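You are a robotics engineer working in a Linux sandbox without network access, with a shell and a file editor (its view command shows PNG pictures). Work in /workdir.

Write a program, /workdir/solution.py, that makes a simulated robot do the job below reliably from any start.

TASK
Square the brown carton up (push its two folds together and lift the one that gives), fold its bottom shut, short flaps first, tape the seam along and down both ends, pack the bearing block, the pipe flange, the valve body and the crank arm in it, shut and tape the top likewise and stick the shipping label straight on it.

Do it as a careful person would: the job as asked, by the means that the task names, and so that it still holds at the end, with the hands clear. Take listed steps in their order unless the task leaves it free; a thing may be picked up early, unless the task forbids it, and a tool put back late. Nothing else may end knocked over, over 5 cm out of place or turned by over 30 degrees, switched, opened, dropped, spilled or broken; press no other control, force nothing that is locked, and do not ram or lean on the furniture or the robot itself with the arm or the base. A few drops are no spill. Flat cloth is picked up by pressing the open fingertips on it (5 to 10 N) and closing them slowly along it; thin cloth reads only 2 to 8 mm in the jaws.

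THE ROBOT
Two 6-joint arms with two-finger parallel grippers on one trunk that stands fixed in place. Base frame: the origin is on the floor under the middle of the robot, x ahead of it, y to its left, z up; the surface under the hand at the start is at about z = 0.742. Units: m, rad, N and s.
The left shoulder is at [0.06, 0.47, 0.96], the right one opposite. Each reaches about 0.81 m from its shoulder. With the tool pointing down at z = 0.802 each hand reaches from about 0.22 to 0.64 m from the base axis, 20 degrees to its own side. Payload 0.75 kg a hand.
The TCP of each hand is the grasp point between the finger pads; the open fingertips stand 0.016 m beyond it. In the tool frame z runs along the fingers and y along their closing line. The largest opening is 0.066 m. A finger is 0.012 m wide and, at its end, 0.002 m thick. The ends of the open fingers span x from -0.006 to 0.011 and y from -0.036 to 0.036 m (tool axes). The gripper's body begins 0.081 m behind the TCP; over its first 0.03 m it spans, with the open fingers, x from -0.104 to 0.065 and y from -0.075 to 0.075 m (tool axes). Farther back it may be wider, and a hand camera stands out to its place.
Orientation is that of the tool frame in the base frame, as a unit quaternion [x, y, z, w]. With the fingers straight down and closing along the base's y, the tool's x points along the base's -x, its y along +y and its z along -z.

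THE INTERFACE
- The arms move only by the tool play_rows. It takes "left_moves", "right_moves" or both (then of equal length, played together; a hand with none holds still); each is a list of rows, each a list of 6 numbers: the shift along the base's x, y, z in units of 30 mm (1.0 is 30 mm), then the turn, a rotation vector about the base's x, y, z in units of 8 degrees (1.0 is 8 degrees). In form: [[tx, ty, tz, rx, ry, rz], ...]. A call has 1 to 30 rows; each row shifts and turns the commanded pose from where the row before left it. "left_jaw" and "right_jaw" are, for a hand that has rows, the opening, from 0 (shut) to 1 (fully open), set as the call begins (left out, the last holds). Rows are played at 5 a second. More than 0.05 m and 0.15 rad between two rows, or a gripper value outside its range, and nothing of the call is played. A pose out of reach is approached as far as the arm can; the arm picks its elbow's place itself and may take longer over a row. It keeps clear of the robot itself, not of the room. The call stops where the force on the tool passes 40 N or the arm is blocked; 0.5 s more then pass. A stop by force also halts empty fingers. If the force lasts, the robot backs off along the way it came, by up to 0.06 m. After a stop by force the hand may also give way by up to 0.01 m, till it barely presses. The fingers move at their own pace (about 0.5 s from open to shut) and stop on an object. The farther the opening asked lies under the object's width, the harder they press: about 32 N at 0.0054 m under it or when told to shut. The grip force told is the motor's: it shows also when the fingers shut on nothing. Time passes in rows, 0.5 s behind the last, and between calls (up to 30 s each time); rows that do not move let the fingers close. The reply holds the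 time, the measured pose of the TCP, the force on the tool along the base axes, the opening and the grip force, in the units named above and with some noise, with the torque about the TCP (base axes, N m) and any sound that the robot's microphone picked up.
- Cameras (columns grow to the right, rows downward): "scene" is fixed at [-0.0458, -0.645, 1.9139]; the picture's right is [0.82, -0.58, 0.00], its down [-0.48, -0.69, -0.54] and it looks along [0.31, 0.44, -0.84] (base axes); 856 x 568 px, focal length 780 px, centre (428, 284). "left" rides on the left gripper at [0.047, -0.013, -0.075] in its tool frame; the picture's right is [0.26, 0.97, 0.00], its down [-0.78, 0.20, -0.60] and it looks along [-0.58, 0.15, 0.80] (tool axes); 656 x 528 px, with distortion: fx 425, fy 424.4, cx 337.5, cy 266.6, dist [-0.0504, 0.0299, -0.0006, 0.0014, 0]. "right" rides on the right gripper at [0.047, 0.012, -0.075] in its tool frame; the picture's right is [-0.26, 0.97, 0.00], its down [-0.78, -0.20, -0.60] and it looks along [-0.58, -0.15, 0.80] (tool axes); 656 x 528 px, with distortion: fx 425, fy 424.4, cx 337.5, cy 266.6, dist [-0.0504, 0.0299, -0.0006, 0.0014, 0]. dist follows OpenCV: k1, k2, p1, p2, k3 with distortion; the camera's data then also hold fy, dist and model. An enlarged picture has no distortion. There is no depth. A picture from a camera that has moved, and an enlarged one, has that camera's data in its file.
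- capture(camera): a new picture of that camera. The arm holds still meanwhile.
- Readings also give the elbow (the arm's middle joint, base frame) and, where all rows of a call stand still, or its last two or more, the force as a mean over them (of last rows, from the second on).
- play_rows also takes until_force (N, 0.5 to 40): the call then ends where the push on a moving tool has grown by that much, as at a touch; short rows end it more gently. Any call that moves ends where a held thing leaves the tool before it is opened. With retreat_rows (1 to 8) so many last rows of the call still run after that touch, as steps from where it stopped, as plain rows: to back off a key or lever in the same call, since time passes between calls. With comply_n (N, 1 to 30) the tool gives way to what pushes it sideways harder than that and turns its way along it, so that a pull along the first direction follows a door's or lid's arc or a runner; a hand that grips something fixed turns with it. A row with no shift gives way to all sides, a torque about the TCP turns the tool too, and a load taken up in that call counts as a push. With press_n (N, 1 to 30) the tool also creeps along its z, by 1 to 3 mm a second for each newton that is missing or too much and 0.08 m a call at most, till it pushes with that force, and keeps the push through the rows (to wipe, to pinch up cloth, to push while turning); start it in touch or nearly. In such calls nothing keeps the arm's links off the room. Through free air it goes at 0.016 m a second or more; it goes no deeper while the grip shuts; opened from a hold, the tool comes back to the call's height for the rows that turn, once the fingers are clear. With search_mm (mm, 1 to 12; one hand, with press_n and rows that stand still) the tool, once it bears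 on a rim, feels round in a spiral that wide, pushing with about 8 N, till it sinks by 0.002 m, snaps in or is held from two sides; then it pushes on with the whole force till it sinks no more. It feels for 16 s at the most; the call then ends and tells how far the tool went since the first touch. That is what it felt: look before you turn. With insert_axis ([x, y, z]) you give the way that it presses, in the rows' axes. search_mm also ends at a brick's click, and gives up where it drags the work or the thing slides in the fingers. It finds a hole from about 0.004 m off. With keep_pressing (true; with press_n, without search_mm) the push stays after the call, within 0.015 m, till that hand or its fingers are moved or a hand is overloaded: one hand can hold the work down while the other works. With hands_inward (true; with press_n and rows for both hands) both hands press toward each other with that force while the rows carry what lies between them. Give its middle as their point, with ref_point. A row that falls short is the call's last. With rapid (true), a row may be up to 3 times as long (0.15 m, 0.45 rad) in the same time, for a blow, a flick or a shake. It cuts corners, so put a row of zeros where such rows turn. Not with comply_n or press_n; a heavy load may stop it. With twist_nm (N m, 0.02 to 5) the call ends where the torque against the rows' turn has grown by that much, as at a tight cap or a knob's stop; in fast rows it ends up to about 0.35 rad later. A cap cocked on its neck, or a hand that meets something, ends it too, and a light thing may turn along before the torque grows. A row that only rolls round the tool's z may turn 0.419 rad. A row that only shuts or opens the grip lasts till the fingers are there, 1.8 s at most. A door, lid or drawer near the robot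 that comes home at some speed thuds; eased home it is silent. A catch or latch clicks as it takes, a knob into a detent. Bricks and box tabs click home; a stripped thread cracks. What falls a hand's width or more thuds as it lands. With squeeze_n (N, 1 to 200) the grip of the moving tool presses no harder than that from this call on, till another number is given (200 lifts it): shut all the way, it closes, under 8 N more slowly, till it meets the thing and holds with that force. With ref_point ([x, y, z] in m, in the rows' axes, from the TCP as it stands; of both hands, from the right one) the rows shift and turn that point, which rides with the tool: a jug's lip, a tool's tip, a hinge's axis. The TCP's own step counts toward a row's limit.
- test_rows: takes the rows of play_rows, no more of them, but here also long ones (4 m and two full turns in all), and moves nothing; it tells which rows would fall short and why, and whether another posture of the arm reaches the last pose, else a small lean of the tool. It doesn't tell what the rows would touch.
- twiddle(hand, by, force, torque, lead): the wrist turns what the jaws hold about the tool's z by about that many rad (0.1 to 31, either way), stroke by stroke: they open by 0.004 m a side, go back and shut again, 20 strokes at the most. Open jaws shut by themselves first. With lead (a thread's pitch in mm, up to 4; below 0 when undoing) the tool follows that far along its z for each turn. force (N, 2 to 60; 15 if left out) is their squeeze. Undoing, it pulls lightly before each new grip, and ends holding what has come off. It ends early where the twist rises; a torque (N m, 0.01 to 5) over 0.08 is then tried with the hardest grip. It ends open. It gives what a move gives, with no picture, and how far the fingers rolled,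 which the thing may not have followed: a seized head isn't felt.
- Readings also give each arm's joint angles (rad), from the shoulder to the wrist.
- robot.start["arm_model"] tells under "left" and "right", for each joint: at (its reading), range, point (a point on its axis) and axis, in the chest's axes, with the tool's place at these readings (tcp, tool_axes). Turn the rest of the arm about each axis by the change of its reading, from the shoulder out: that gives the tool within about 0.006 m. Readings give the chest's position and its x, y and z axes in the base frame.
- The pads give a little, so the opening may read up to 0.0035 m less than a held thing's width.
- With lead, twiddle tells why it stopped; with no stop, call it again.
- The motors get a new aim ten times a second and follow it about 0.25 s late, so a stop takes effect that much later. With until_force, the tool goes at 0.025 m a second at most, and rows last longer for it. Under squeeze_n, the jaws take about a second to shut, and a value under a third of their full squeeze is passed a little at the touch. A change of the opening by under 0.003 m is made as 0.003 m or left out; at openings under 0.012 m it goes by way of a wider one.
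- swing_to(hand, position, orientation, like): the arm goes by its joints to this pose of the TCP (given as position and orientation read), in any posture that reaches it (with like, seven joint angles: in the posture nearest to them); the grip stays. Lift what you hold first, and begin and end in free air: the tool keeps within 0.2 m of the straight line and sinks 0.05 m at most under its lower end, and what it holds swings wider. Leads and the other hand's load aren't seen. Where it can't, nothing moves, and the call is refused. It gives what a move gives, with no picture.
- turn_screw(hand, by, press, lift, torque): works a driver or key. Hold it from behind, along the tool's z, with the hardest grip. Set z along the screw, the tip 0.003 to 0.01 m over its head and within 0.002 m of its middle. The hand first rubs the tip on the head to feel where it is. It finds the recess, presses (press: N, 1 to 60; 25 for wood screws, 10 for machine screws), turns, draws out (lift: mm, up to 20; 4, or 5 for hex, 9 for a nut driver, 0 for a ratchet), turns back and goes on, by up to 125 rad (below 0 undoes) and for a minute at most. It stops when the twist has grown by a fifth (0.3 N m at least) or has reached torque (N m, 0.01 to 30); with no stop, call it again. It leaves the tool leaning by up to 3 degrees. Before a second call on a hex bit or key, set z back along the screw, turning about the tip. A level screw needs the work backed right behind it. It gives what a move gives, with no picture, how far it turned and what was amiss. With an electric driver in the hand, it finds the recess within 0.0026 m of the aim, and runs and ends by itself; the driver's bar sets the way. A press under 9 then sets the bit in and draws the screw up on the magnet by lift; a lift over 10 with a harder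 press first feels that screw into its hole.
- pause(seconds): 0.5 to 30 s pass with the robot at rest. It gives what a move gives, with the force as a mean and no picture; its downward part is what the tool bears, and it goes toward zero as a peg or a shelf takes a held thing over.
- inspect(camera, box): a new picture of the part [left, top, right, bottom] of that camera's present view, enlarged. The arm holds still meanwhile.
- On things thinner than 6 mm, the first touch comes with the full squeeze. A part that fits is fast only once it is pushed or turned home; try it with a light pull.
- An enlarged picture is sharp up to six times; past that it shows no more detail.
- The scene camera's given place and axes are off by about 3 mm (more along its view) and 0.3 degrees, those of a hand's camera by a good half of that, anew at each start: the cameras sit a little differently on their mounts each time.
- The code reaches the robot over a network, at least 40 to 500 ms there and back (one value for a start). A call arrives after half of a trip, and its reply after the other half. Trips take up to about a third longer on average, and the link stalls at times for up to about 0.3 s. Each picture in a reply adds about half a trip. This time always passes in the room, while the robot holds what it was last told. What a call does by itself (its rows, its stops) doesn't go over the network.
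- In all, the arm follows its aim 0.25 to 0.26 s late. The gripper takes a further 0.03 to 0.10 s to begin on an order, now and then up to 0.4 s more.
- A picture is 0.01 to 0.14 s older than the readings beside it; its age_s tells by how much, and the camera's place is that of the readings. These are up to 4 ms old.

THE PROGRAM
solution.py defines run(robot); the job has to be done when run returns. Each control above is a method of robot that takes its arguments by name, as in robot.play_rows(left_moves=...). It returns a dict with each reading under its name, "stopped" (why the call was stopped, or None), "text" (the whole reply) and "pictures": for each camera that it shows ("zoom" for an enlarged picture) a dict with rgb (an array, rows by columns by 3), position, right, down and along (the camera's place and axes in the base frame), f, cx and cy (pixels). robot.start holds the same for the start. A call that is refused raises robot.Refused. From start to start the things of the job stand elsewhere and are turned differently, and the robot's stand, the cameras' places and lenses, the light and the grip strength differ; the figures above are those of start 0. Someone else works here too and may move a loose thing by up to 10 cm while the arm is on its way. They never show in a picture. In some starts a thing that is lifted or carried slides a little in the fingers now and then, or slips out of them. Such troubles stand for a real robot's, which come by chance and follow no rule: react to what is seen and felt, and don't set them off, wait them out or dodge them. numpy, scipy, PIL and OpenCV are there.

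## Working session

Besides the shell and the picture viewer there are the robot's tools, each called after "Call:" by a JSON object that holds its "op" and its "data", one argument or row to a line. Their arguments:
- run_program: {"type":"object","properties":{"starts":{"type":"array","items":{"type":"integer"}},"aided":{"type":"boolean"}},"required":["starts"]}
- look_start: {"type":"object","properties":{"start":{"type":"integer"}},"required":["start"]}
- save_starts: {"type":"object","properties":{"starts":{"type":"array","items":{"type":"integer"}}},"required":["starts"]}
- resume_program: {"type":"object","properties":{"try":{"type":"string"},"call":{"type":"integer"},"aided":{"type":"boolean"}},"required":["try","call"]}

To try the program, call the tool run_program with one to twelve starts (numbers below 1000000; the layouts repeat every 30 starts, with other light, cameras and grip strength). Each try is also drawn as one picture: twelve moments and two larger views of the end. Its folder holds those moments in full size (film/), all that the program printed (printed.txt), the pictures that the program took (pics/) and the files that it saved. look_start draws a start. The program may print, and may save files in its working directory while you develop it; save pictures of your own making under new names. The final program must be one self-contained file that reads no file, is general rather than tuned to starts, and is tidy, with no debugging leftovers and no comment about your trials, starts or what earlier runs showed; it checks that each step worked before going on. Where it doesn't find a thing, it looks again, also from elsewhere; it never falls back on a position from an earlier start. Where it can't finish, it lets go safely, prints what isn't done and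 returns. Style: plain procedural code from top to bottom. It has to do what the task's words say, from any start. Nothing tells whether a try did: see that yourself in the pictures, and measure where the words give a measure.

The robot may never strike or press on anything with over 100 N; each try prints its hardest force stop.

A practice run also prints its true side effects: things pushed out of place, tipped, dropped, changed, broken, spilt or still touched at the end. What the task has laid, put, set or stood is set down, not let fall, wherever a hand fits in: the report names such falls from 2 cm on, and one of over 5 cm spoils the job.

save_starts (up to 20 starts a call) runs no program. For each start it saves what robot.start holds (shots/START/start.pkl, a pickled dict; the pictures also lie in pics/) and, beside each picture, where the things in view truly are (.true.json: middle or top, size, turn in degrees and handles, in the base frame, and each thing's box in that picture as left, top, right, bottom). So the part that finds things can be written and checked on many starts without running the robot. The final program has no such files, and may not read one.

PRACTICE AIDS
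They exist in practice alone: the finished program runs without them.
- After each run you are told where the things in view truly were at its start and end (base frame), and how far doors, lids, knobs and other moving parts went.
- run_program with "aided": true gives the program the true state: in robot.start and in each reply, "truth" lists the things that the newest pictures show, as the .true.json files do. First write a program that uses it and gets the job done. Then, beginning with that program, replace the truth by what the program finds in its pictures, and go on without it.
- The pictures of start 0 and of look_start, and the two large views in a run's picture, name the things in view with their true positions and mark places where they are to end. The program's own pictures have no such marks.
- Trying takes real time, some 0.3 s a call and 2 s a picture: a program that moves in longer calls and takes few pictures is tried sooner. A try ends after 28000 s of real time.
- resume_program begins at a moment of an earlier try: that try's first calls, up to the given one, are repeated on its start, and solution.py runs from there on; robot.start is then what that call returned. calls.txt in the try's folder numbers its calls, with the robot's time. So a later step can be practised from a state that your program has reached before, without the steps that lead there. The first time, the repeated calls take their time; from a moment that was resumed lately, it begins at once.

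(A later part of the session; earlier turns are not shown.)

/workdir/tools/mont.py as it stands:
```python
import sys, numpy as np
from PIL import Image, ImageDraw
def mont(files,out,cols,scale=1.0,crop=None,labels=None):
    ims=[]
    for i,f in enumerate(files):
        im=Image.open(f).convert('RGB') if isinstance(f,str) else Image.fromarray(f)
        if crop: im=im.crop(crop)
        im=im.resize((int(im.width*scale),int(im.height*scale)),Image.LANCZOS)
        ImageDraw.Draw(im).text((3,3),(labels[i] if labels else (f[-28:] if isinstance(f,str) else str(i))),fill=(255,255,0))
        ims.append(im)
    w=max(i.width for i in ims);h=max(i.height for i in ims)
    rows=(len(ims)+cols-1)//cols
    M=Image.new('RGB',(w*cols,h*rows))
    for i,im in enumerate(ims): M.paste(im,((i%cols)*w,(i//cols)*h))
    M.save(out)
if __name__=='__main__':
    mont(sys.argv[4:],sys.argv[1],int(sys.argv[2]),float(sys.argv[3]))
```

View /tmp/m.png

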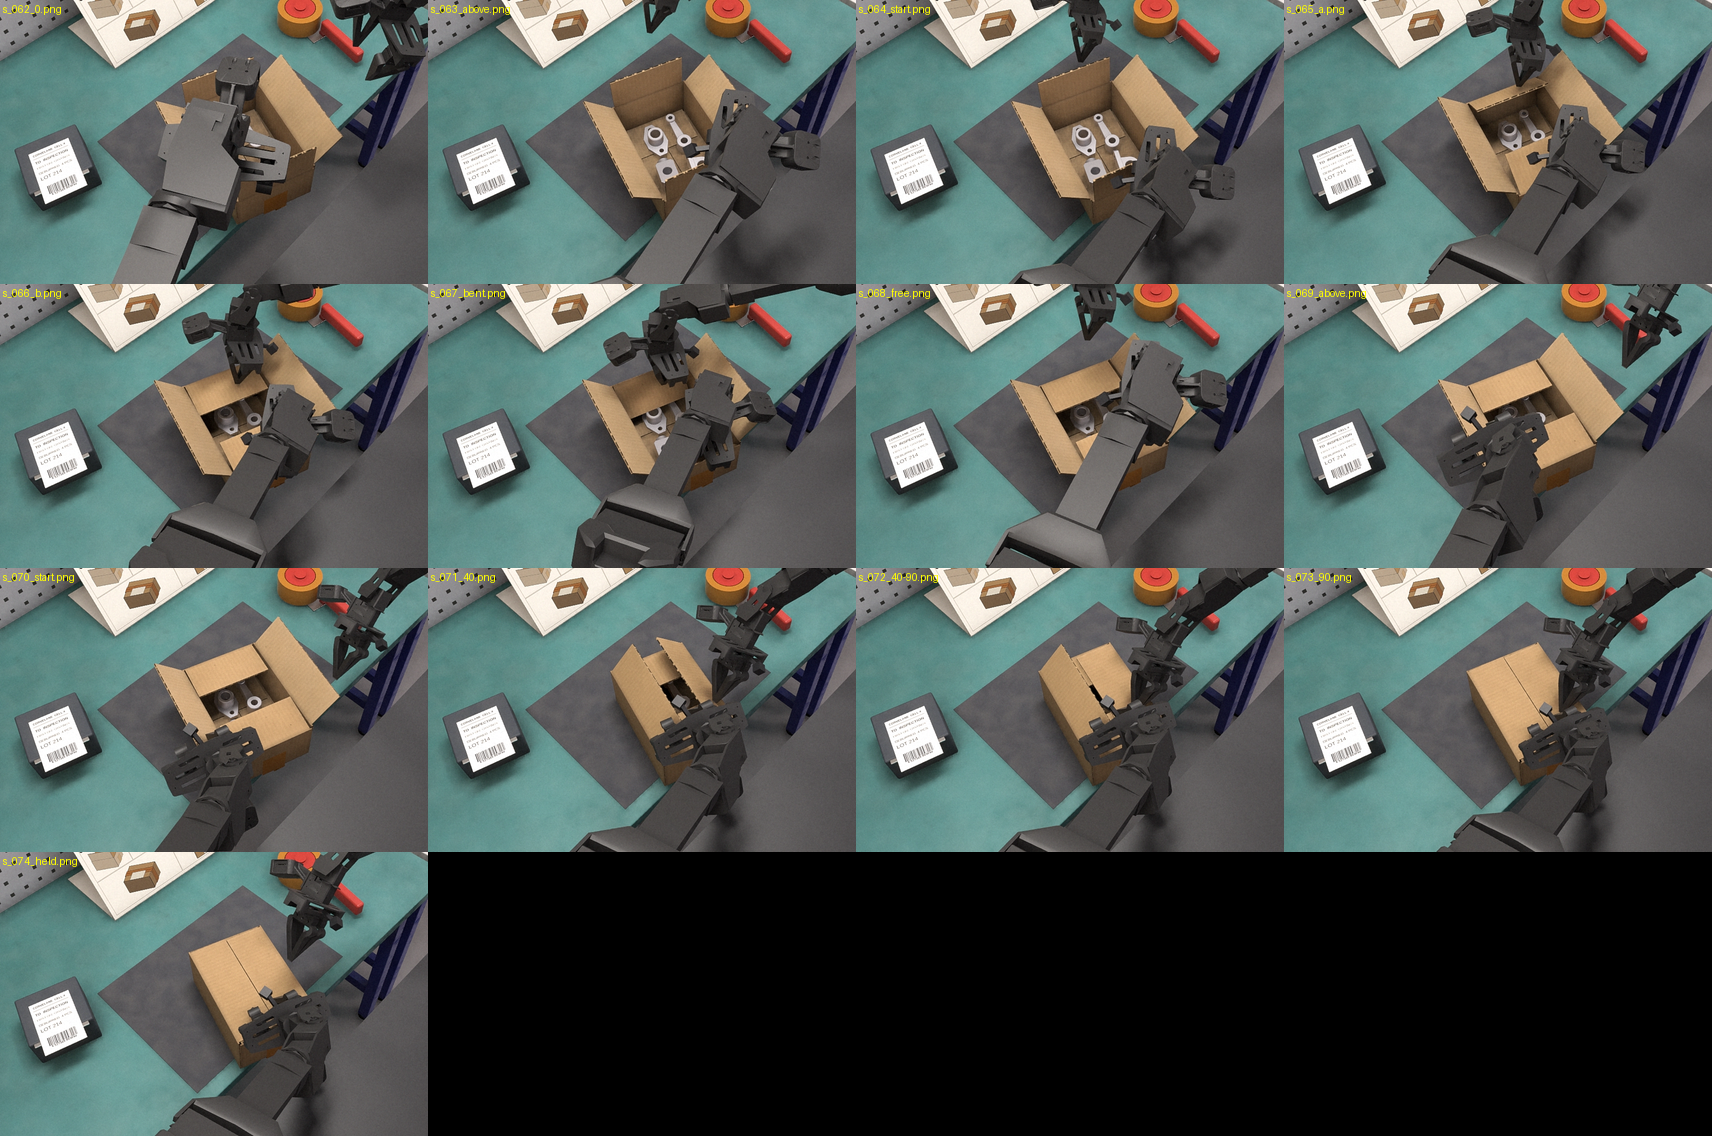

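```bash
cd /workdir; wc -l src/*.py; cat src/geom.py src/motion.py
```

```text
  276 src/carton.py
   91 src/dev.py
   44 src/dev0.py
  182 src/flaps.py
  126 src/geom.py
   83 src/gun.py
  373 src/motion.py
  116 src/parts.py
  178 src/square.py
   93 src/survey.py
  152 src/things.py
  312 src/vision.py
 2026 total
import numpy as np
import cv2
from scipy.spatial.transform import Rotation

HANDS = ("left", "right")
SIDE = {"left": 1.0, "right": -1.0}
EX, EY, EZ = np.eye(3)
DEG = np.pi / 180
TABLE_Z = 0.740
MAT_Z = 0.742


def vec(*a):
    return np.array(a, float)


def unit(v):
    return np.asarray(v, float) / max(np.linalg.norm(v), 1e-12)


def rot(v):
    return cv2.Rodrigues(np.asarray(v, float).reshape(3, 1))[0]


def rotvec(R):
    return Rotation.from_matrix(R).as_rotvec()


def wrap(a):
    return (a + np.pi) % (2 * np.pi) - np.pi


def pose(p=(0, 0, 0), R=None):
    T = np.eye(4)
    T[:3, 3] = p
    if R is not None:
        T[:3, :3] = R
    return T


def inv(T):
    return pose(-T[:3, :3].T @ T[:3, 3], T[:3, :3].T)


def at(T, p):
    return np.asarray(p, float) @ T[:3, :3].T + T[:3, 3]


def shifted(T, d):
    return pose(T[:3, 3] + d, T[:3, :3])


def turned(T, v, about):
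    R = rot(v)
    return pose(about + R @ (T[:3, 3] - about), R @ T[:3, :3])


def blend(A, B, s):
    return pose(A[:3, 3] + s * (B[:3, 3] - A[:3, 3]), rot(s * rotvec(B[:3, :3] @ A[:3, :3].T)) @ A[:3, :3])


def gap(A, B):
    return np.linalg.norm(A[:3, 3] - B[:3, 3]), np.linalg.norm(rotvec(B[:3, :3] @ A[:3, :3].T))


def axes(z, y):
    """Tool axes with the fingers along z and their closing line as near to y as can be."""
    z = unit(z)
    x = unit(np.cross(y, z))
    return np.column_stack([x, np.cross(z, x), z])


# ---------------------------------------------------------------- arm model

UPPER_ARM, FOREARM, HAND_LENGTH, ELBOW_OFFSET = 0.3058, 0.300, 0.1997, 0.1959
JOINT_LOW = vec(-3.054, -1.815, 0.035, -3.054, -1.833, -3.054)
JOINT_HIGH = vec(3.054, 1.222, 3.107, 3.054, 2.199, 3.054)


def shoulder(hand):
    return vec(0.06, 0.47 * SIDE[hand], 0.96)


def ry(a):
    c, s = np.cos(a), np.sin(a)
    return np.array([[c, 0, s], [0, 1, 0], [-s, 0, c]])


def rz(a):
    c, s = np.cos(a), np.sin(a)
    return np.array([[c, -s, 0], [s, c, 0], [0, 0, 1]])


def arm_chain(hand, q):
    """Tool pose, and a point and the axis of each joint, for six joint angles."""
    s = -SIDE[hand]
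    R0 = rz(s * q[0])
    base = shoulder(hand)
    elbow = base + R0 @ ry(q[1] + ELBOW_OFFSET)[:, 2] * UPPER_ARM
    R2 = R0 @ ry(q[1] + q[2])
    wrist = elbow + R2[:, 2] * FOREARM
    R3 = R2 @ rz(s * q[3])
    R5 = R3 @ ry(q[4]) @ rz(s * q[5])
    points = np.array([base, base, elbow, wrist, wrist, wrist])
    dirs = np.array([s * EZ, R0[:, 1], R0[:, 1], s * R2[:, 2], R3[:, 1], s * R5[:, 2]])
    return pose(wrist + R5[:, 2] * HAND_LENGTH, R5), points, dirs


def arm_solutions(hand, T):
    """The elbow-up joint angles for a tool pose, wrist bent down first; none where it is out of reach."""
    s = -SIDE[hand]
    w = T[:3, 3] - T[:3, 2] * HAND_LENGTH - shoulder(hand)
    r, d = np.hypot(w[0], w[1]), np.linalg.norm(w)
    if d >= UPPER_ARM + FOREARM or d < 0.05:
        return []
    bend = np.arccos((d * d - UPPER_ARM ** 2 - FOREARM ** 2) / (2 * UPPER_ARM * FOREARM))
    upper = np.arctan2(r, w[2]) - np.arctan2(FOREARM * np.sin(bend), UPPER_ARM + FOREARM * np.cos(bend))
    yaw = np.arctan2(w[1], w[0])
    M = (rz(yaw) @ ry(upper + bend)).T @ T[:3, :3]
    a, b, c = np.arctan2(M[1, 2], M[0, 2]), np.arccos(np.clip(M[2, 2], -1, 1)), np.arctan2(M[2, 1], -M[2, 0])
    first = [s * yaw, upper - ELBOW_OFFSET, bend + ELBOW_OFFSET]
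    return [vec(*first, s * a, b, s * c)]


def reach(hand, T):
    return np.linalg.norm(T[:3, 3] - T[:3, 2] * HAND_LENGTH - shoulder(hand))
from vision import *

# ---------------------------------------------------------------- moving

JAW = 0.066
TIP = vec(0.004, 0, 0.016)
STIFFNESS = vec(48, 200, 200, 70, 37, 10)
HAND_HULL = np.vstack([block((-0.002, -0.036, 0.016), (0.010, 0.036, 0.016))[::2], block((-0.040, -0.076, -0.110), (0.035, 0.076, -0.075)),
                       block((-0.110, -0.030, -0.135), (0.065, 0.030, -0.075))])
STICKING = vec(0.25, 0.70, 0.42, 0.15, 0.05, 0.22) * DEG


class Trouble(Exception):
    """A step that can't be finished."""


def note(*a):
    pass


def begin(robot):
    S = {"robot": robot, "reply": robot.start, "errors": np.zeros(len(ERRORS_SPREAD)), "errors cov": np.diag(ERRORS_SPREAD ** 2),
         "order": {}, "aim": {}, "joints": {}, "heading": {}, "push": {}, "pushing": {}, "bias": {},
         "point": {hand: TIP for hand in HANDS}, "load": {hand: (TIP, 0.0) for hand in HANDS}}
    for hand in HANDS:
        resume_from_here(S, hand)
    return S


def read_pose(S, hand):
    reply = S["reply"]
    return pose(reply[hand + "_position"], Rotation.from_quat(reply[hand + "_orientation"]).as_matrix())


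def offsets(S, hand):
    return S["errors"][ERRORS_AT[hand]:ERRORS_AT[hand] + 6]


def tool(S, hand):
    """Where the tool truly is."""
    q = read_joints(S["reply"], hand)
    return arm_chain(hand, q + offsets(S, hand))[0] @ inv(arm_chain(hand, q)[0]) @ read_pose(S, hand)


def tip(S, hand):
    return at(tool(S, hand), TIP)


def tip_pose(p, R):
    return pose(p - R @ TIP, R)


def width(S, hand):
    return S["reply"][hand + "_grip_width"]


def resume_from_here(S, hand):
    S["order"][hand] = read_pose(S, hand)
    S["aim"][hand] = tool(S, hand)
    S["joints"][hand] = read_joints(S["reply"], hand) + offsets(S, hand)
    S["heading"][hand], S["bias"][hand] = np.zeros(6), np.zeros(6)
    S["push"][hand] = S["pushing"][hand] = np.zeros(3)


def joints_for(hand, T, near):
    found = [near + wrap(q - near) for q in arm_solutions(hand, T)]
    return min(found, key=lambda q: np.abs(q - near)[3:].sum()) if found else near


def ease(hand, poses):
    """How well inside its reach and its joints' ranges the arm can keep along the poses (1 is well), and its first joint angles."""
    margin = min(1.0, (0.602 - max(reach(hand, T) for T in poses)) / 0.05)
    best = (min(margin, 0.0) - 9, None)
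    for first in arm_solutions(hand, poses[0]):
        qs = [first]
        for T in poses[1:]:
            qs.append(joints_for(hand, T, qs[-1]))
        qs = np.array(qs)
        room = np.minimum(qs - JOINT_LOW, JOINT_HIGH - qs).min(0) / (vec(20, 12, 20, 35, 20, 35) * DEG)
        straight = np.abs(qs[:, 4]).min() / (25 * DEG)
        best = max(best, (min(margin, room.min(), straight) - 0.01 * np.abs(qs[:, [3, 5]]).mean(), first), key=lambda b: b[0])
    return best


def blend_push(S, hand, share):
    return S["pushing"][hand] + share * (S["push"][hand] - S["pushing"][hand])


def orders_for(S, hand, path):
    """The poses to command so that the tool truly follows the path: each joint is led by its friction."""
    q, heading, bias, orders = S["joints"][hand], S["heading"][hand], S["bias"][hand], []
    for T in path:
        q, before = joints_for(hand, T, q), q
        heading = np.clip(heading + (q - before) / (0.25 * STICKING), -1, 1)
        model, points, dirs = arm_chain(hand, q)
        push = blend_push(S, hand, (len(orders) + 1) / len(path))
        load = np.clip(np.hypot(*(points[3] - points[0])[:2]) / 0.45, 0.55, 1.05)
        led = q - offsets(S, hand) + STICKING * vec(1, load, 1, 1, 1, 1) * heading
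        middle, weight = S["load"][hand]
        torques = np.cross(dirs, at(T, S["point"][hand]) - points) @ push + np.cross(dirs, at(T, middle) - points)[:, 2] * weight
        order = arm_chain(hand, led + torques / STIFFNESS)[0] @ inv(model) @ T
        orders.append((pose(order[:3, 3] + bias[:3], order[:3, :3] @ rot(bias[3:])), q, heading))
    return orders


def follow(S, left=None, right=None, jaws=None, **options):
    """Play paths of true tool poses, one pose to a row. Returns why they were cut short, or None."""
    paths = {hand: list(path) for hand, path in zip(HANDS, (left, right)) if path is not None}
    count = max(len(path) for path in paths.values())
    paths = {hand: path + path[-1:] * (count - len(path)) for hand, path in paths.items()}
    done = 0
    while done < count:
        orders = {hand: orders_for(S, hand, path[done:done + 30]) for hand, path in paths.items()}
        rows, used = {hand: [] for hand in paths}, 0
        for k in range(min(30, count - done)):
            gaps = [gap(S["order"][hand], orders[hand][k][0]) for hand in paths]
            parts = min(30, max(1, *(int(np.ceil(max(d / 0.048, a / 0.145))) for d, a in gaps)))
            if len(rows[next(iter(paths))]) + parts > 30:
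                break
            for hand in paths:
                A, (B, S["joints"][hand], S["heading"][hand]) = S["order"][hand], orders[hand][k]
                row = np.concatenate([(B[:3, 3] - A[:3, 3]) / 0.03, rotvec(B[:3, :3] @ A[:3, :3].T) / (8 * DEG)]) / parts
                rows[hand] += [row.tolist()] * parts
                S["order"][hand], S["aim"][hand] = B, paths[hand][done + k]
            used += 1
        call = dict(options)
        for hand in paths:
            call[hand + "_moves"] = rows[hand]
            if jaws and hand in jaws and done == 0:
                call[hand + "_jaw"] = float(np.clip(jaws[hand] / JAW, 0, 1))
        S["reply"] = S["robot"].play_rows(**call)
        done += used
        S["pushing"].update({hand: S["push"][hand] for hand in paths})
        for hand in paths:
            measured = read_joints(S["reply"], hand) + offsets(S, hand)
            if np.abs(measured - S["joints"][hand]).max() > 1.0:
                note("posture differs", hand, measured / DEG, S["joints"][hand] / DEG)
                S["joints"][hand] = joints_for(hand, S["aim"][hand], measured)
        if S["reply"]["stopped"]:
            note("stopped", S["reply"]["stopped"][:70], [(hand, tip(S, hand), lag(S, hand)[:3] * 1000, read_joints(S["reply"], hand) / DEG, S["reply"][hand + "_contact_force"]) for hand in paths])
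            for hand in HANDS:
                resume_from_here(S, hand)
            return S["reply"]["stopped"]
    return None


def move(S, left=None, right=None, step=0.035, turn=0.14, **options):
    """Straight lines through one pose or a list of poses for each hand; lists are walked side by side."""
    goals = {hand: [g] if isinstance(g, np.ndarray) else list(g) for hand, g in zip(HANDS, (left, right)) if g is not None}
    paths, last = {hand: [] for hand in goals}, dict(S["aim"])
    for k in range(max(len(g) for g in goals.values())):
        ahead = {hand: g[min(k, len(g) - 1)] for hand, g in goals.items()}
        count = max(1, *(int(np.ceil(max(np.divide(gap(last[hand], T), (step, turn))) - 1e-6)) for hand, T in ahead.items()))
        for hand, T in ahead.items():
            paths[hand] += [blend(last[hand], T, (i + 1) / count) for i in range(count)]
            last[hand] = T
    return follow(S, **paths, **options)


def hull(T):
    return at(T, HAND_HULL)


def hand_solids(opening):
    """The two fingers, then the rest of the hand, in the tool's frame."""
    finger = np.where(BOX_CORNERS[:, 2:] > 0, block((-0.002, 0, 0), (0.010, 0.003, 0.016)), block((-0.032, 0, -0.045), (0.028, 0.024, 0)))
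    side = [finger + (0, opening / 2, 0), block((-0.032, opening / 2, -0.081), (0.028, opening / 2 + 0.028, -0.045))]
    return np.array([part * vec(1, s, 1) for part in side for s in (1, -1)] + [
        block((-0.040, -0.076, -0.111), (0.035, 0.076, -0.079)), block((0.030, -0.030, -0.095), (0.066, 0.030, -0.062)),
        block((-0.112, -0.030, -0.137), (-0.040, 0.030, -0.086)), block((-0.036, -0.036, -0.230), (0.036, 0.036, -0.111))])


def clearance(ours, theirs):
    """The least distance between two sets of blocks, a little short if anything; negative where they overlap."""
    edges = np.vstack([(s[:, [1, 2, 4]] - s[:, :1]).reshape(-1, 3) for s in (ours, theirs)])
    edges /= np.linalg.norm(edges, axis=1, keepdims=True) * np.where(edges @ (0.9, 0.3, 0.1) < 0, -1, 1)[:, None]
    edges = edges[np.unique(np.round(edges, 1) @ (441, 21, 1), return_index=True)[1]]
    i, j = np.triu_indices(len(edges), 1)
    ways = np.vstack([edges, np.cross(edges[i], edges[j]), edges[i] + edges[j], edges[i] - edges[j]])
    ways /= np.maximum(np.linalg.norm(ways, axis=1, keepdims=True), 1e-9)
    a, b = ours @ ways.T, theirs @ ways.T
    return np.maximum(a.min(1)[:, None] - b.max(1)[None], b.min(1)[None] - a.max(1)[:, None]).max(2).min()


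def best_of(options, *ratings):
    """The option whose worst rating is the best, and that rating; the cheaper ratings come first, ties go to the earlier option."""
    best = (None, -np.inf)
    for option in options:
        score = 1.0
        for rating in ratings:
            score = min(score, rating(option))
            if score <= best[1]:
                break
        else:
            best = (option, score)
            if score >= 0.95:
                break
    return best


def climb(starts, spread, *ratings, rounds=260):
    """Improve the worst rating of the best few starts by random steps; returns the best numbers and their rating."""
    random, spread = np.random.default_rng(0), np.asarray(spread, float)

    def rate(x, beaten=-np.inf):
        scores = []
        for rating in ratings:
            scores += np.minimum(np.atleast_1d(rating(x)), 1.5).tolist()
            if min(scores) <= beaten:
                break
        return -0.1 * np.logaddexp.reduce(-10 * np.array(scores))

    best = (-np.inf, None)
    for score, x in sorted(((rate(x), x) for x in starts), key=lambda found: -found[0])[:4]:
        for k in range(rounds):
            if score > 1.0:
                return x, score
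            other = x + spread * random.normal(size=len(x)) * (random.random(len(x)) < 0.5) * (1 - 0.8 * k / rounds)
            score, x = max((score, x), (rate(other, score), other), key=lambda found: found[0])
        best = max(best, (score, x), key=lambda found: found[0])
        if score > 0.7:
            break
    return best[1], best[0]


def free_path(S, hand, T, floor):
    """From the aim to T: the wrist goes straight, or over a hump to keep the hand above the floor, and its joints turn evenly."""
    q0, q = S["joints"][hand], arm_solutions(hand, T)[0]
    a, b = (P[:3, 3] - HAND_LENGTH * P[:3, 2] for P in (S["aim"][hand], T))
    count = int(np.ceil(max(np.linalg.norm(b - a) / 0.035 + abs(q - q0)[3:5].sum() / 0.25, abs(q - q0)[3:].sum() / 0.13, 2)))
    first, last = hull(S["aim"][hand])[:, 2].min(), hull(T)[:, 2].min()
    path = []
    for s in np.arange(1, count) / count:
        wrist, P = a + s * (b - a), None
        for _ in range(2):
            if P is not None:
                wrist = wrist + EZ * max(0.0, min(floor, first + 0.6 * s, last + 0.6 * (1 - s)) - hull(P)[:, 2].min())
            out = wrist - shoulder(hand)
            wrist = shoulder(hand) + unit(out) * min(np.linalg.norm(out), 0.60)
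            arm = arm_solutions(hand, pose(wrist + HAND_LENGTH * EZ))[0]
            P = arm_chain(hand, np.concatenate([arm[:3], (q0 + s * (q - q0))[3:]]))[0]
        path.append(P)
    return path + [T]


def travel(S, left=None, right=None, floor=0.86, **options):
    """Through free air to the first of the poses that each hand is to take, in the posture that suits them all."""
    paths = {}
    for hand, goal in zip(HANDS, (left, right)):
        if goal is not None:
            poses = [goal] if isinstance(goal, np.ndarray) else goal
            if not arm_solutions(hand, poses[0]):
                raise Trouble("the %s hand can't reach its work" % hand)
            paths[hand] = free_path(S, hand, poses[0], floor)
    return follow(S, **paths, **options)


def go(S, hand, goal, jaw=None, **options):
    return move(S, **{hand: goal}, jaws=None if jaw is None else {hand: jaw}, **options)


def set_jaw(S, hand, opening, rows=3, **options):
    follow(S, **{hand: [S["aim"][hand]] * rows}, jaws={hand: opening}, **options)
    return width(S, hand)


def lag(S, hand):
    """How far the tool is from its aim: shift and turn."""
    A, T = S["aim"][hand], tool(S, hand)
    return np.concatenate([A[:3, 3] - T[:3, 3], rotvec(A[:3, :3] @ T[:3, :3].T)])


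def settle(S, *hands, within=0.002, tries=3):
    """In free air, take out what the soft joints leave between the aim and the tool."""
    for _ in range(tries):
        off = [hand for hand in hands if np.linalg.norm(lag(S, hand)[:3]) > within or np.linalg.norm(lag(S, hand)[3:]) > 0.03]
        if not off:
            return
        for hand in off:
            miss = joints_for(hand, tool(S, hand), S["joints"][hand]) - S["joints"][hand]
            S["heading"][hand] = np.clip(S["heading"][hand] - miss / (0.25 * STICKING) * (np.abs(miss) > 0.12 * DEG), -1, 1)
            limit = np.repeat([0.045, 0.16], 3)
            behind = np.concatenate([lag(S, hand)[:3], lag(S, hand)[3:] @ S["aim"][hand][:3, :3]])
            S["bias"][hand] = np.clip(S["bias"][hand] + 0.8 * behind, -limit, limit)
        follow(S, **{hand: [S["aim"][hand]] for hand in off})


def feel(S, hand, way, limit, step=0.002, behind=0.0035):
    """Creep along a way till the tool stays behind its aim. Returns whether it met something."""
    start, before = S["aim"][hand], lag(S, hand)[:3] @ way
    for distance in np.arange(step, limit + step / 2, step):
        if follow(S, **{hand: [shifted(start, distance * way)]}) or lag(S, hand)[:3] @ way - before > behind:
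            return True
    return False


def strongest_push(S, hand, way):
    """The most that the soft joints give along a way before the arm counts as blocked."""
    model, points, dirs = arm_chain(hand, S["joints"][hand])
    J = np.cross(dirs, model[:3, 3] - points)
    return 0.056 / np.linalg.norm(J.T @ (J @ way / STIFFNESS))


def point_lag(S, hand):
    return at(S["aim"][hand], S["point"][hand]) - at(tool(S, hand), S["point"][hand])


def missing_force(S, hand, behind=None):
    """The further push that would bring a lagging tool to its aim."""
    model, points, dirs = arm_chain(hand, S["joints"][hand])
    J = np.cross(dirs, at(model, S["point"][hand]) - points)
    return np.linalg.solve(J.T @ (J / STIFFNESS[:, None]) + 0.0015 * np.eye(3), point_lag(S, hand) if behind is None else behind)


def bear_along(S, steps, most=6.0, step=0.008):
    """Take each hand through its (pose, expected push) steps; what it lags is made up for by pushing harder, up to a limit."""
    extra = {hand: np.zeros(3) for hand in steps}
    for k in range(len(next(iter(steps.values())))):
        for hand in steps:
            S["push"][hand] = steps[hand][k][1] + extra[hand]
        if move(S, **{hand: steps[hand][k][0] for hand in steps}, step=step):
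            return False
        for hand in steps:
            note("bear", hand, k, S["push"][hand], lag(S, hand)[:3] * 1000)
            extra[hand] = extra[hand] + 0.8 * missing_force(S, hand)
            extra[hand] *= min(1.0, most / max(np.linalg.norm(extra[hand]), 1e-9))
    return True


def rest(S, seconds=0.5):
    S["reply"] = S["robot"].pause(seconds=seconds)


def look(S, camera):
    return make_view(S, camera, S["robot"].capture(camera=camera)["pictures"][camera], S["reply"])


def look_closely(S, points):
    """An enlarged picture of the scene camera round these points."""
    picture = S["scene"]
    h, w = picture["rgb"].shape[:2]
    uv = project(picture, points)
    size = min(max(np.ptp(uv[:, 0]) / w, np.ptp(uv[:, 1]) / h, 1 / 6) * vec(w, h), vec(w, h), key=lambda s: s[0])
    corner = np.clip((uv.min(0) + uv.max(0) - size) / 2, 0, vec(w, h) - size)
    box = [int(round(v)) for v in (*corner, *(corner + size))]
    return make_view(S, "scene", S["robot"].inspect(camera="scene", box=box)["pictures"]["zoom"], S["reply"])


def leaning(tilt, towards, closing):
    """Tool axes with the fingers down, leant by tilt so that they point towards a bearing, closing along another."""
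    z = vec(np.sin(tilt) * np.cos(towards), np.sin(tilt) * np.sin(towards), -np.cos(tilt))
    lean = rot(unit(np.cross(-EZ, z)) * abs(tilt))
    return lean @ axes(-EZ, vec(np.cos(closing), np.sin(closing), 0))


def eased(hand, T, limit=0.575):
    """The pose, leant about the fingertips towards the shoulder as far as the arm's reach needs."""
    for _ in range(40):
        if reach(hand, T) > limit:
            T = turned(T, unit(np.cross(T[:3, 2], at(T, TIP) - shoulder(hand))) * DEG, at(T, TIP))
    return T


def parked(hand):
    return pose((0.27, 0.40 * SIDE[hand], 1.0), axes(-EZ, EY))


def peek(*a, **k):
    pass


def show_fit(*a, **k):
    pass
```

```bash
cd /workdir; cat src/gun.py src/dev.py; cat tools/last.sh
```

```text
from parts import *

# ---------------------------------------------------------------- the tape gun

# The gun's frame lies in the middle of its outline as it lies on the bench: x from the handle to the roller, z out of the hub.
GUN_Z = 0.769
ROLLER, ROLLER_RADIUS = vec(0.1415, -0.050, 0.0), 0.012
GRIP = vec(-0.050, -0.018, -0.002)


def gun_grip(tilt):
    """The tool in the gun's frame, once the gun has swung down in the jaws by this much."""
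    return pose(GRIP, ry(-tilt) @ axes(-EZ, -EY))


def gun_pose(roller, way, lean):
    """The gun with its roller at a point and rolling a way; its handle trails by the lean."""
    R = np.column_stack([-EZ, -way, np.cross(EZ, way)]) @ rz(-lean)
    return pose(roller - R @ ROLLER, R)


def gun_pickup(G):
    """The grip on the lying gun, askew as little as the wrist allows."""
    options = [G @ turned(turned(gun_grip(tilt * DEG), EX * roll * DEG, GRIP), -EZ * yaw * DEG, GRIP)
               for roll, yaw in sorted(((r, y) for r in range(-12, 13, 2) for y in range(0, 13, 2)), key=lambda a: abs(a[0]) + 1.2 * a[1]) for tilt in (0, 8, -8)]
    return best_of(options, lambda T: ease("right", [T])[0] / 0.3)


GUN_WEIGHT, GUN_MIDDLE = 3.0, vec(0.025, -0.005, -0.003)
END = LENGTH / 2 + BOARD


def heard(S, sound):
    return any(sound in line for line in S["reply"]["text"].split("\n") if line.startswith("heard"))


def roller_at(S, run):
    """Where the roller is by the joints: along the seam, beside it and over the top."""
    return at(inv(run["frame"]), at(tool(S, "right"), S["point"]["right"]))


def roll_to(S, run, place, lean, push):
    """Aim the roller at a place with a push, both in the seam's frame; a side push keeps it on the seam. Returns how far it stays behind."""
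    frame = run["frame"]
    S["push"]["right"] = frame[:3, :3] @ (push + run["aside"] * EY)
    if go(S, "right", gun_pose(at(frame, place), frame[:3, 0], lean * DEG) @ run["grip"], step=0.007, turn=0.05):
        raise Trouble("the tape gun is blocked")
    behind = place - roller_at(S, run)
    run["aside"] = np.clip(run["aside"] + 0.15 * 1000 * behind[1], -3.0, 3.0)
    note("roll", place * 1000, lean, push, "lag", behind * 1000, run["aside"], [l for l in S["reply"]["text"].split("\n") if l.startswith("heard")], width(S, "right"))
    return behind


def roll_on(S, run, normal, press, until, leans):
    """Roll on over a face till the given place, bearing on it with a set force and pulling as hard as the tape needs."""
    ahead = np.cross(normal, EY)
    place = roller_at(S, run) * vec(1, 0, 1)
    count = max(1, int(np.ceil((until - place @ ahead) / 0.013)))
    step = (until - place @ ahead) / count * ahead
    for lean in np.linspace(*leans, count + 1)[1:]:
        behind = roll_to(S, run, place + step, lean, press * normal + run["drag"] * ahead)
        place = place + step - 0.6 * np.clip(behind @ normal, -0.008, 0.008) * normal
        run["drag"] = np.clip(run["drag"] + (0.09 if ahead[0] else 0.18) * 1000 * behind @ ahead, 0.0, 6.0)


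def round_corner(S, run, normal, press, lean, past, limit):
    """Creep on along a face till the push takes the roller round the edge."""
    ahead = np.cross(normal, EY)
    start = roller_at(S, run) * vec(1, 0, 1)
    for distance in np.arange(0.004, limit, 0.004):
        if -roll_to(S, run, start + distance * ahead, lean, press * normal + run["drag"] * ahead) @ normal > past:
            return
    raise Trouble("the tape gun doesn't come round the carton's edge")


def laying_poses(G, grip):
    """The hand's way to lay the hanging gun down at G: the head first, then the handle, which swings in the jaws."""
    droop = np.arctan2(grip[0, 2], -grip[2, 2])
    head, poses = vec(0.150, -0.045, -0.029), []
    for s in np.linspace(1, 0, 7):
        gun = G @ turned(np.eye(4), EY * s * (droop - 18 * DEG), head)
        poses.append(pose(at(gun, grip[:3, 3]), gun[:3, :3] @ gun_grip(s * droop)[:3, :3]))
    return [shifted(poses[0], 0.09 * EZ)] + poses
import pickle,sys,os,json
import motion
from motion import *
LOG=[None]
def fmt(x):
    if isinstance(x,np.ndarray): return np.round(x,4).tolist() if x.dtype.kind=='f' else x.tolist()
    if isinstance(x,(float,np.floating)): return round(float(x),4)
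    if isinstance(x,(tuple,list)): return [fmt(y) for y in x]
    if isinstance(x,dict): return {k:fmt(y) for k,y in x.items()}
    return x
def L(*a):
    if LOG[0] is None: LOG[0]=open('log.txt','w')
    print(*[fmt(x) for x in a],file=LOG[0],flush=True)
def hook():
    for m in list(sys.modules.values()):
        if getattr(m,'__file__','') and str(m.__file__).startswith('/workdir/src') and hasattr(m,'note'): m.note=L; m.peek=snap; m.show_fit=show_fit_
def save(S,tag):
    n=S['robot']._n-1+S.get('call0',0)
    d={k:v for k,v in S.items() if k not in('robot','views')}
    d['call0']=n
    d['scene']={k:v for k,v in d['scene'].items() if k in('rgb','T','f','c','camera','read')}
    pickle.dump(d,open(f'state_{tag}.pkl','wb')); L('== saved',tag,'call',n,'t',S['reply']['t'])
def load(robot,run,tag):
    S=pickle.load(open(f'/workdir/runs/{run}/state_{tag}.pkl','rb')); S['robot']=robot
    if 'joints' not in S:
        S['joints']={h:read_joints(S['reply'],h)+offsets(S,h) for h in HANDS};S['heading']={h:np.zeros(6) for h in HANDS}
    for k in('push','pushing'): S.setdefault(k,{h:np.zeros(3) for h in HANDS})
    if int(run[:3])<68:
        for h in HANDS: S['bias'][h][3:]=S['bias'][h][3:]@S['aim'][h][:3,:3]
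    S.setdefault('point',{h:TIP for h in HANDS});S.setdefault('load',{h:(TIP,0.0) for h in HANDS})
    return S
def truth(r):
    return {t['name'].replace('brown carton ',''):t for t in r.get('truth',[])}
def show(S,tag='',hands=HANDS):
    r=S['reply']
    for h in hands: L(tag,h,'t',r['t'],'tip',tip(S,h),'lag',(lag(S,h)[:3]*1000).round(1),(lag(S,h)[3:]/DEG).round(1),'F',r[h+'_contact_force'],'w',width(S,h))
def angles(S,tag='',r=None):
    t=truth(r or S['reply'])
    c=t.get('brown carton',{})
    L(tag,'carton',c.get('centre'),c.get('yaw'),c.get('tilt'),' '.join(sorted(''.join(w[0] if w!='back' else 'k' for w in k.split())+'=%g'%v['now'] for k,v in t.items() if 'now' in v and (abs(v['now'])>0.9))))
def snap(S,tag,c=(0.42,0,0.8),r=0.22,cams=()):
    uv=project(S['scene'],np.array(c)+block((-r*0.7,-r,-0.06),(r*0.7,r,r*0.5)))
    h,w=S['scene']['rgb'].shape[:2]
    k=min(1,max(np.ptp(uv[:,0])/w,np.ptp(uv[:,1])/h,1/6));size=k*vec(w,h)
    co=np.clip((uv.min(0)+uv.max(0)-size)/2,0,vec(w,h)-size)
    rr=S['robot'].inspect(camera='scene',box=[int(v) for v in (*co,*(co+size))])
    S['snapn']=S.get('snapn',0)+1
    cv2.imwrite(f"s_{S['snapn']:03d}_{tag}.png",rr['pictures']['zoom']['rgb'][...,::-1])
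    for cam in cams:
        cv2.imwrite(f"s_{S['snapn']:03d}_{tag}_{cam}.png",S['robot'].capture(camera=cam)['pictures'][cam]['rgb'][...,::-1])
    if 'truth' in rr: angles(S,tag,rr)
    return rr
def fold(S,tag='',cams=()):
    t=truth(snap(S,tag,cams=cams))
    return t['left wall']['now'] if 'left wall' in t else t['right wall']['now'] if 'right wall' in t else 180-t['back wall']['now']
def draw(v,groups):
    im=v['rgb'].copy()
    im[v['hidden']>0]=im[v['hidden']>0]//2+np.array([0,0,60],'u1')
    for name,sol in groups:
        s=(line_samples if sol.shape[1]==2 else outline_samples)(v,v['T'],sol,3)
        if len(s):
            for p in project(v,edge_points(sol.reshape(-1,3),s)): cv2.circle(im,(int(round(p[0])),int(round(p[1]))),1,(255,0,255),-1)
    return im
NF=[0]
def show_fit_(views,groups):
    NF[0]+=1
    cv2.imwrite(f'f_{NF[0]:03d}.png',np.hstack([cv2.resize(draw(v,groups),(int(v['rgb'].shape[1]*400/v['rgb'].shape[0]),400),interpolation=cv2.INTER_AREA) for v in views])[...,::-1])
def true_things(start):
    d=pickle.load(open('/workdir/tools/layouts.pkl','rb'))[start%30]
    return {n:t for n,t in d.items() if 'carton' not in n}
def true_obstacles(start):
    out=[]
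    for n,t in true_things(start).items():
        s=np.array(t['size'])/2;lo,hi=t['foot_top_z']
        if abs(t['tilt']-90)<30: s=s[[0,2,1]]
        out.append(at(pose((*t['centre'][:2],0),rz(t['yaw']*DEG)),block((-s[0],-s[1],lo),(s[0],s[1],hi))))
    return np.array(out)
def keep_view(v,tag):
    pickle.dump({k:v[k] for k in v if k in('rgb','T','f','c','camera','read','hidden','joints','jitter')},open(f'view_{tag}.pkl','wb'))
    cv2.imwrite(f's_v_{tag}.png',v['rgb'][...,::-1])
def load_view(path):
    v=pickle.load(open(path,'rb'))
    soft=cv2.GaussianBlur(v['rgb'].astype(np.float32),(0,0),0.7);log=np.log(soft+6)
    v.update(soft=soft,red=log[...,0]-log[...,1],blue=log[...,2]-log[...,1],light=log[...,1]);return v
def fake_things(S,start):
    from things import SHAPES,remember,thing_frame
    T=true_things(start);S['things']={};S['solids']={};S.setdefault('packed',[])
    for n in SHAPES:
        t=T.get(n) or T.get({'label':'shipping label','tape gun':'red tape gun'}.get(n))
        if t is None: t={'centre':{'tape gun':(.55,-.37),'valve body':(.3,.5),'label':(.58,.3)}[n],'yaw':-90 if n=='label' else 0}
        remember(S,n,thing_frame(*t['centre'][:2],(t['yaw']+90*(n=='label'))*DEG))
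#!/bin/bash
# usage: last.sh [run] [glob] [cols] [scale] : log + montage of newest run
d=${1:-$(ls -d /workdir/runs/* | tail -1)}; [ -d "$d" ] || d=/workdir/runs/$1; echo $d
cut -c1-${W:-330} $d/log.txt | tail -${N:-60}
cd $d; f=$(ls ${2:-s_*.png} 2>/dev/null); [ -n "$f" ] && python3 /workdir/tools/mont.py /tmp/m.png ${3:-3} ${4:-0.6} $f
exit 0
```

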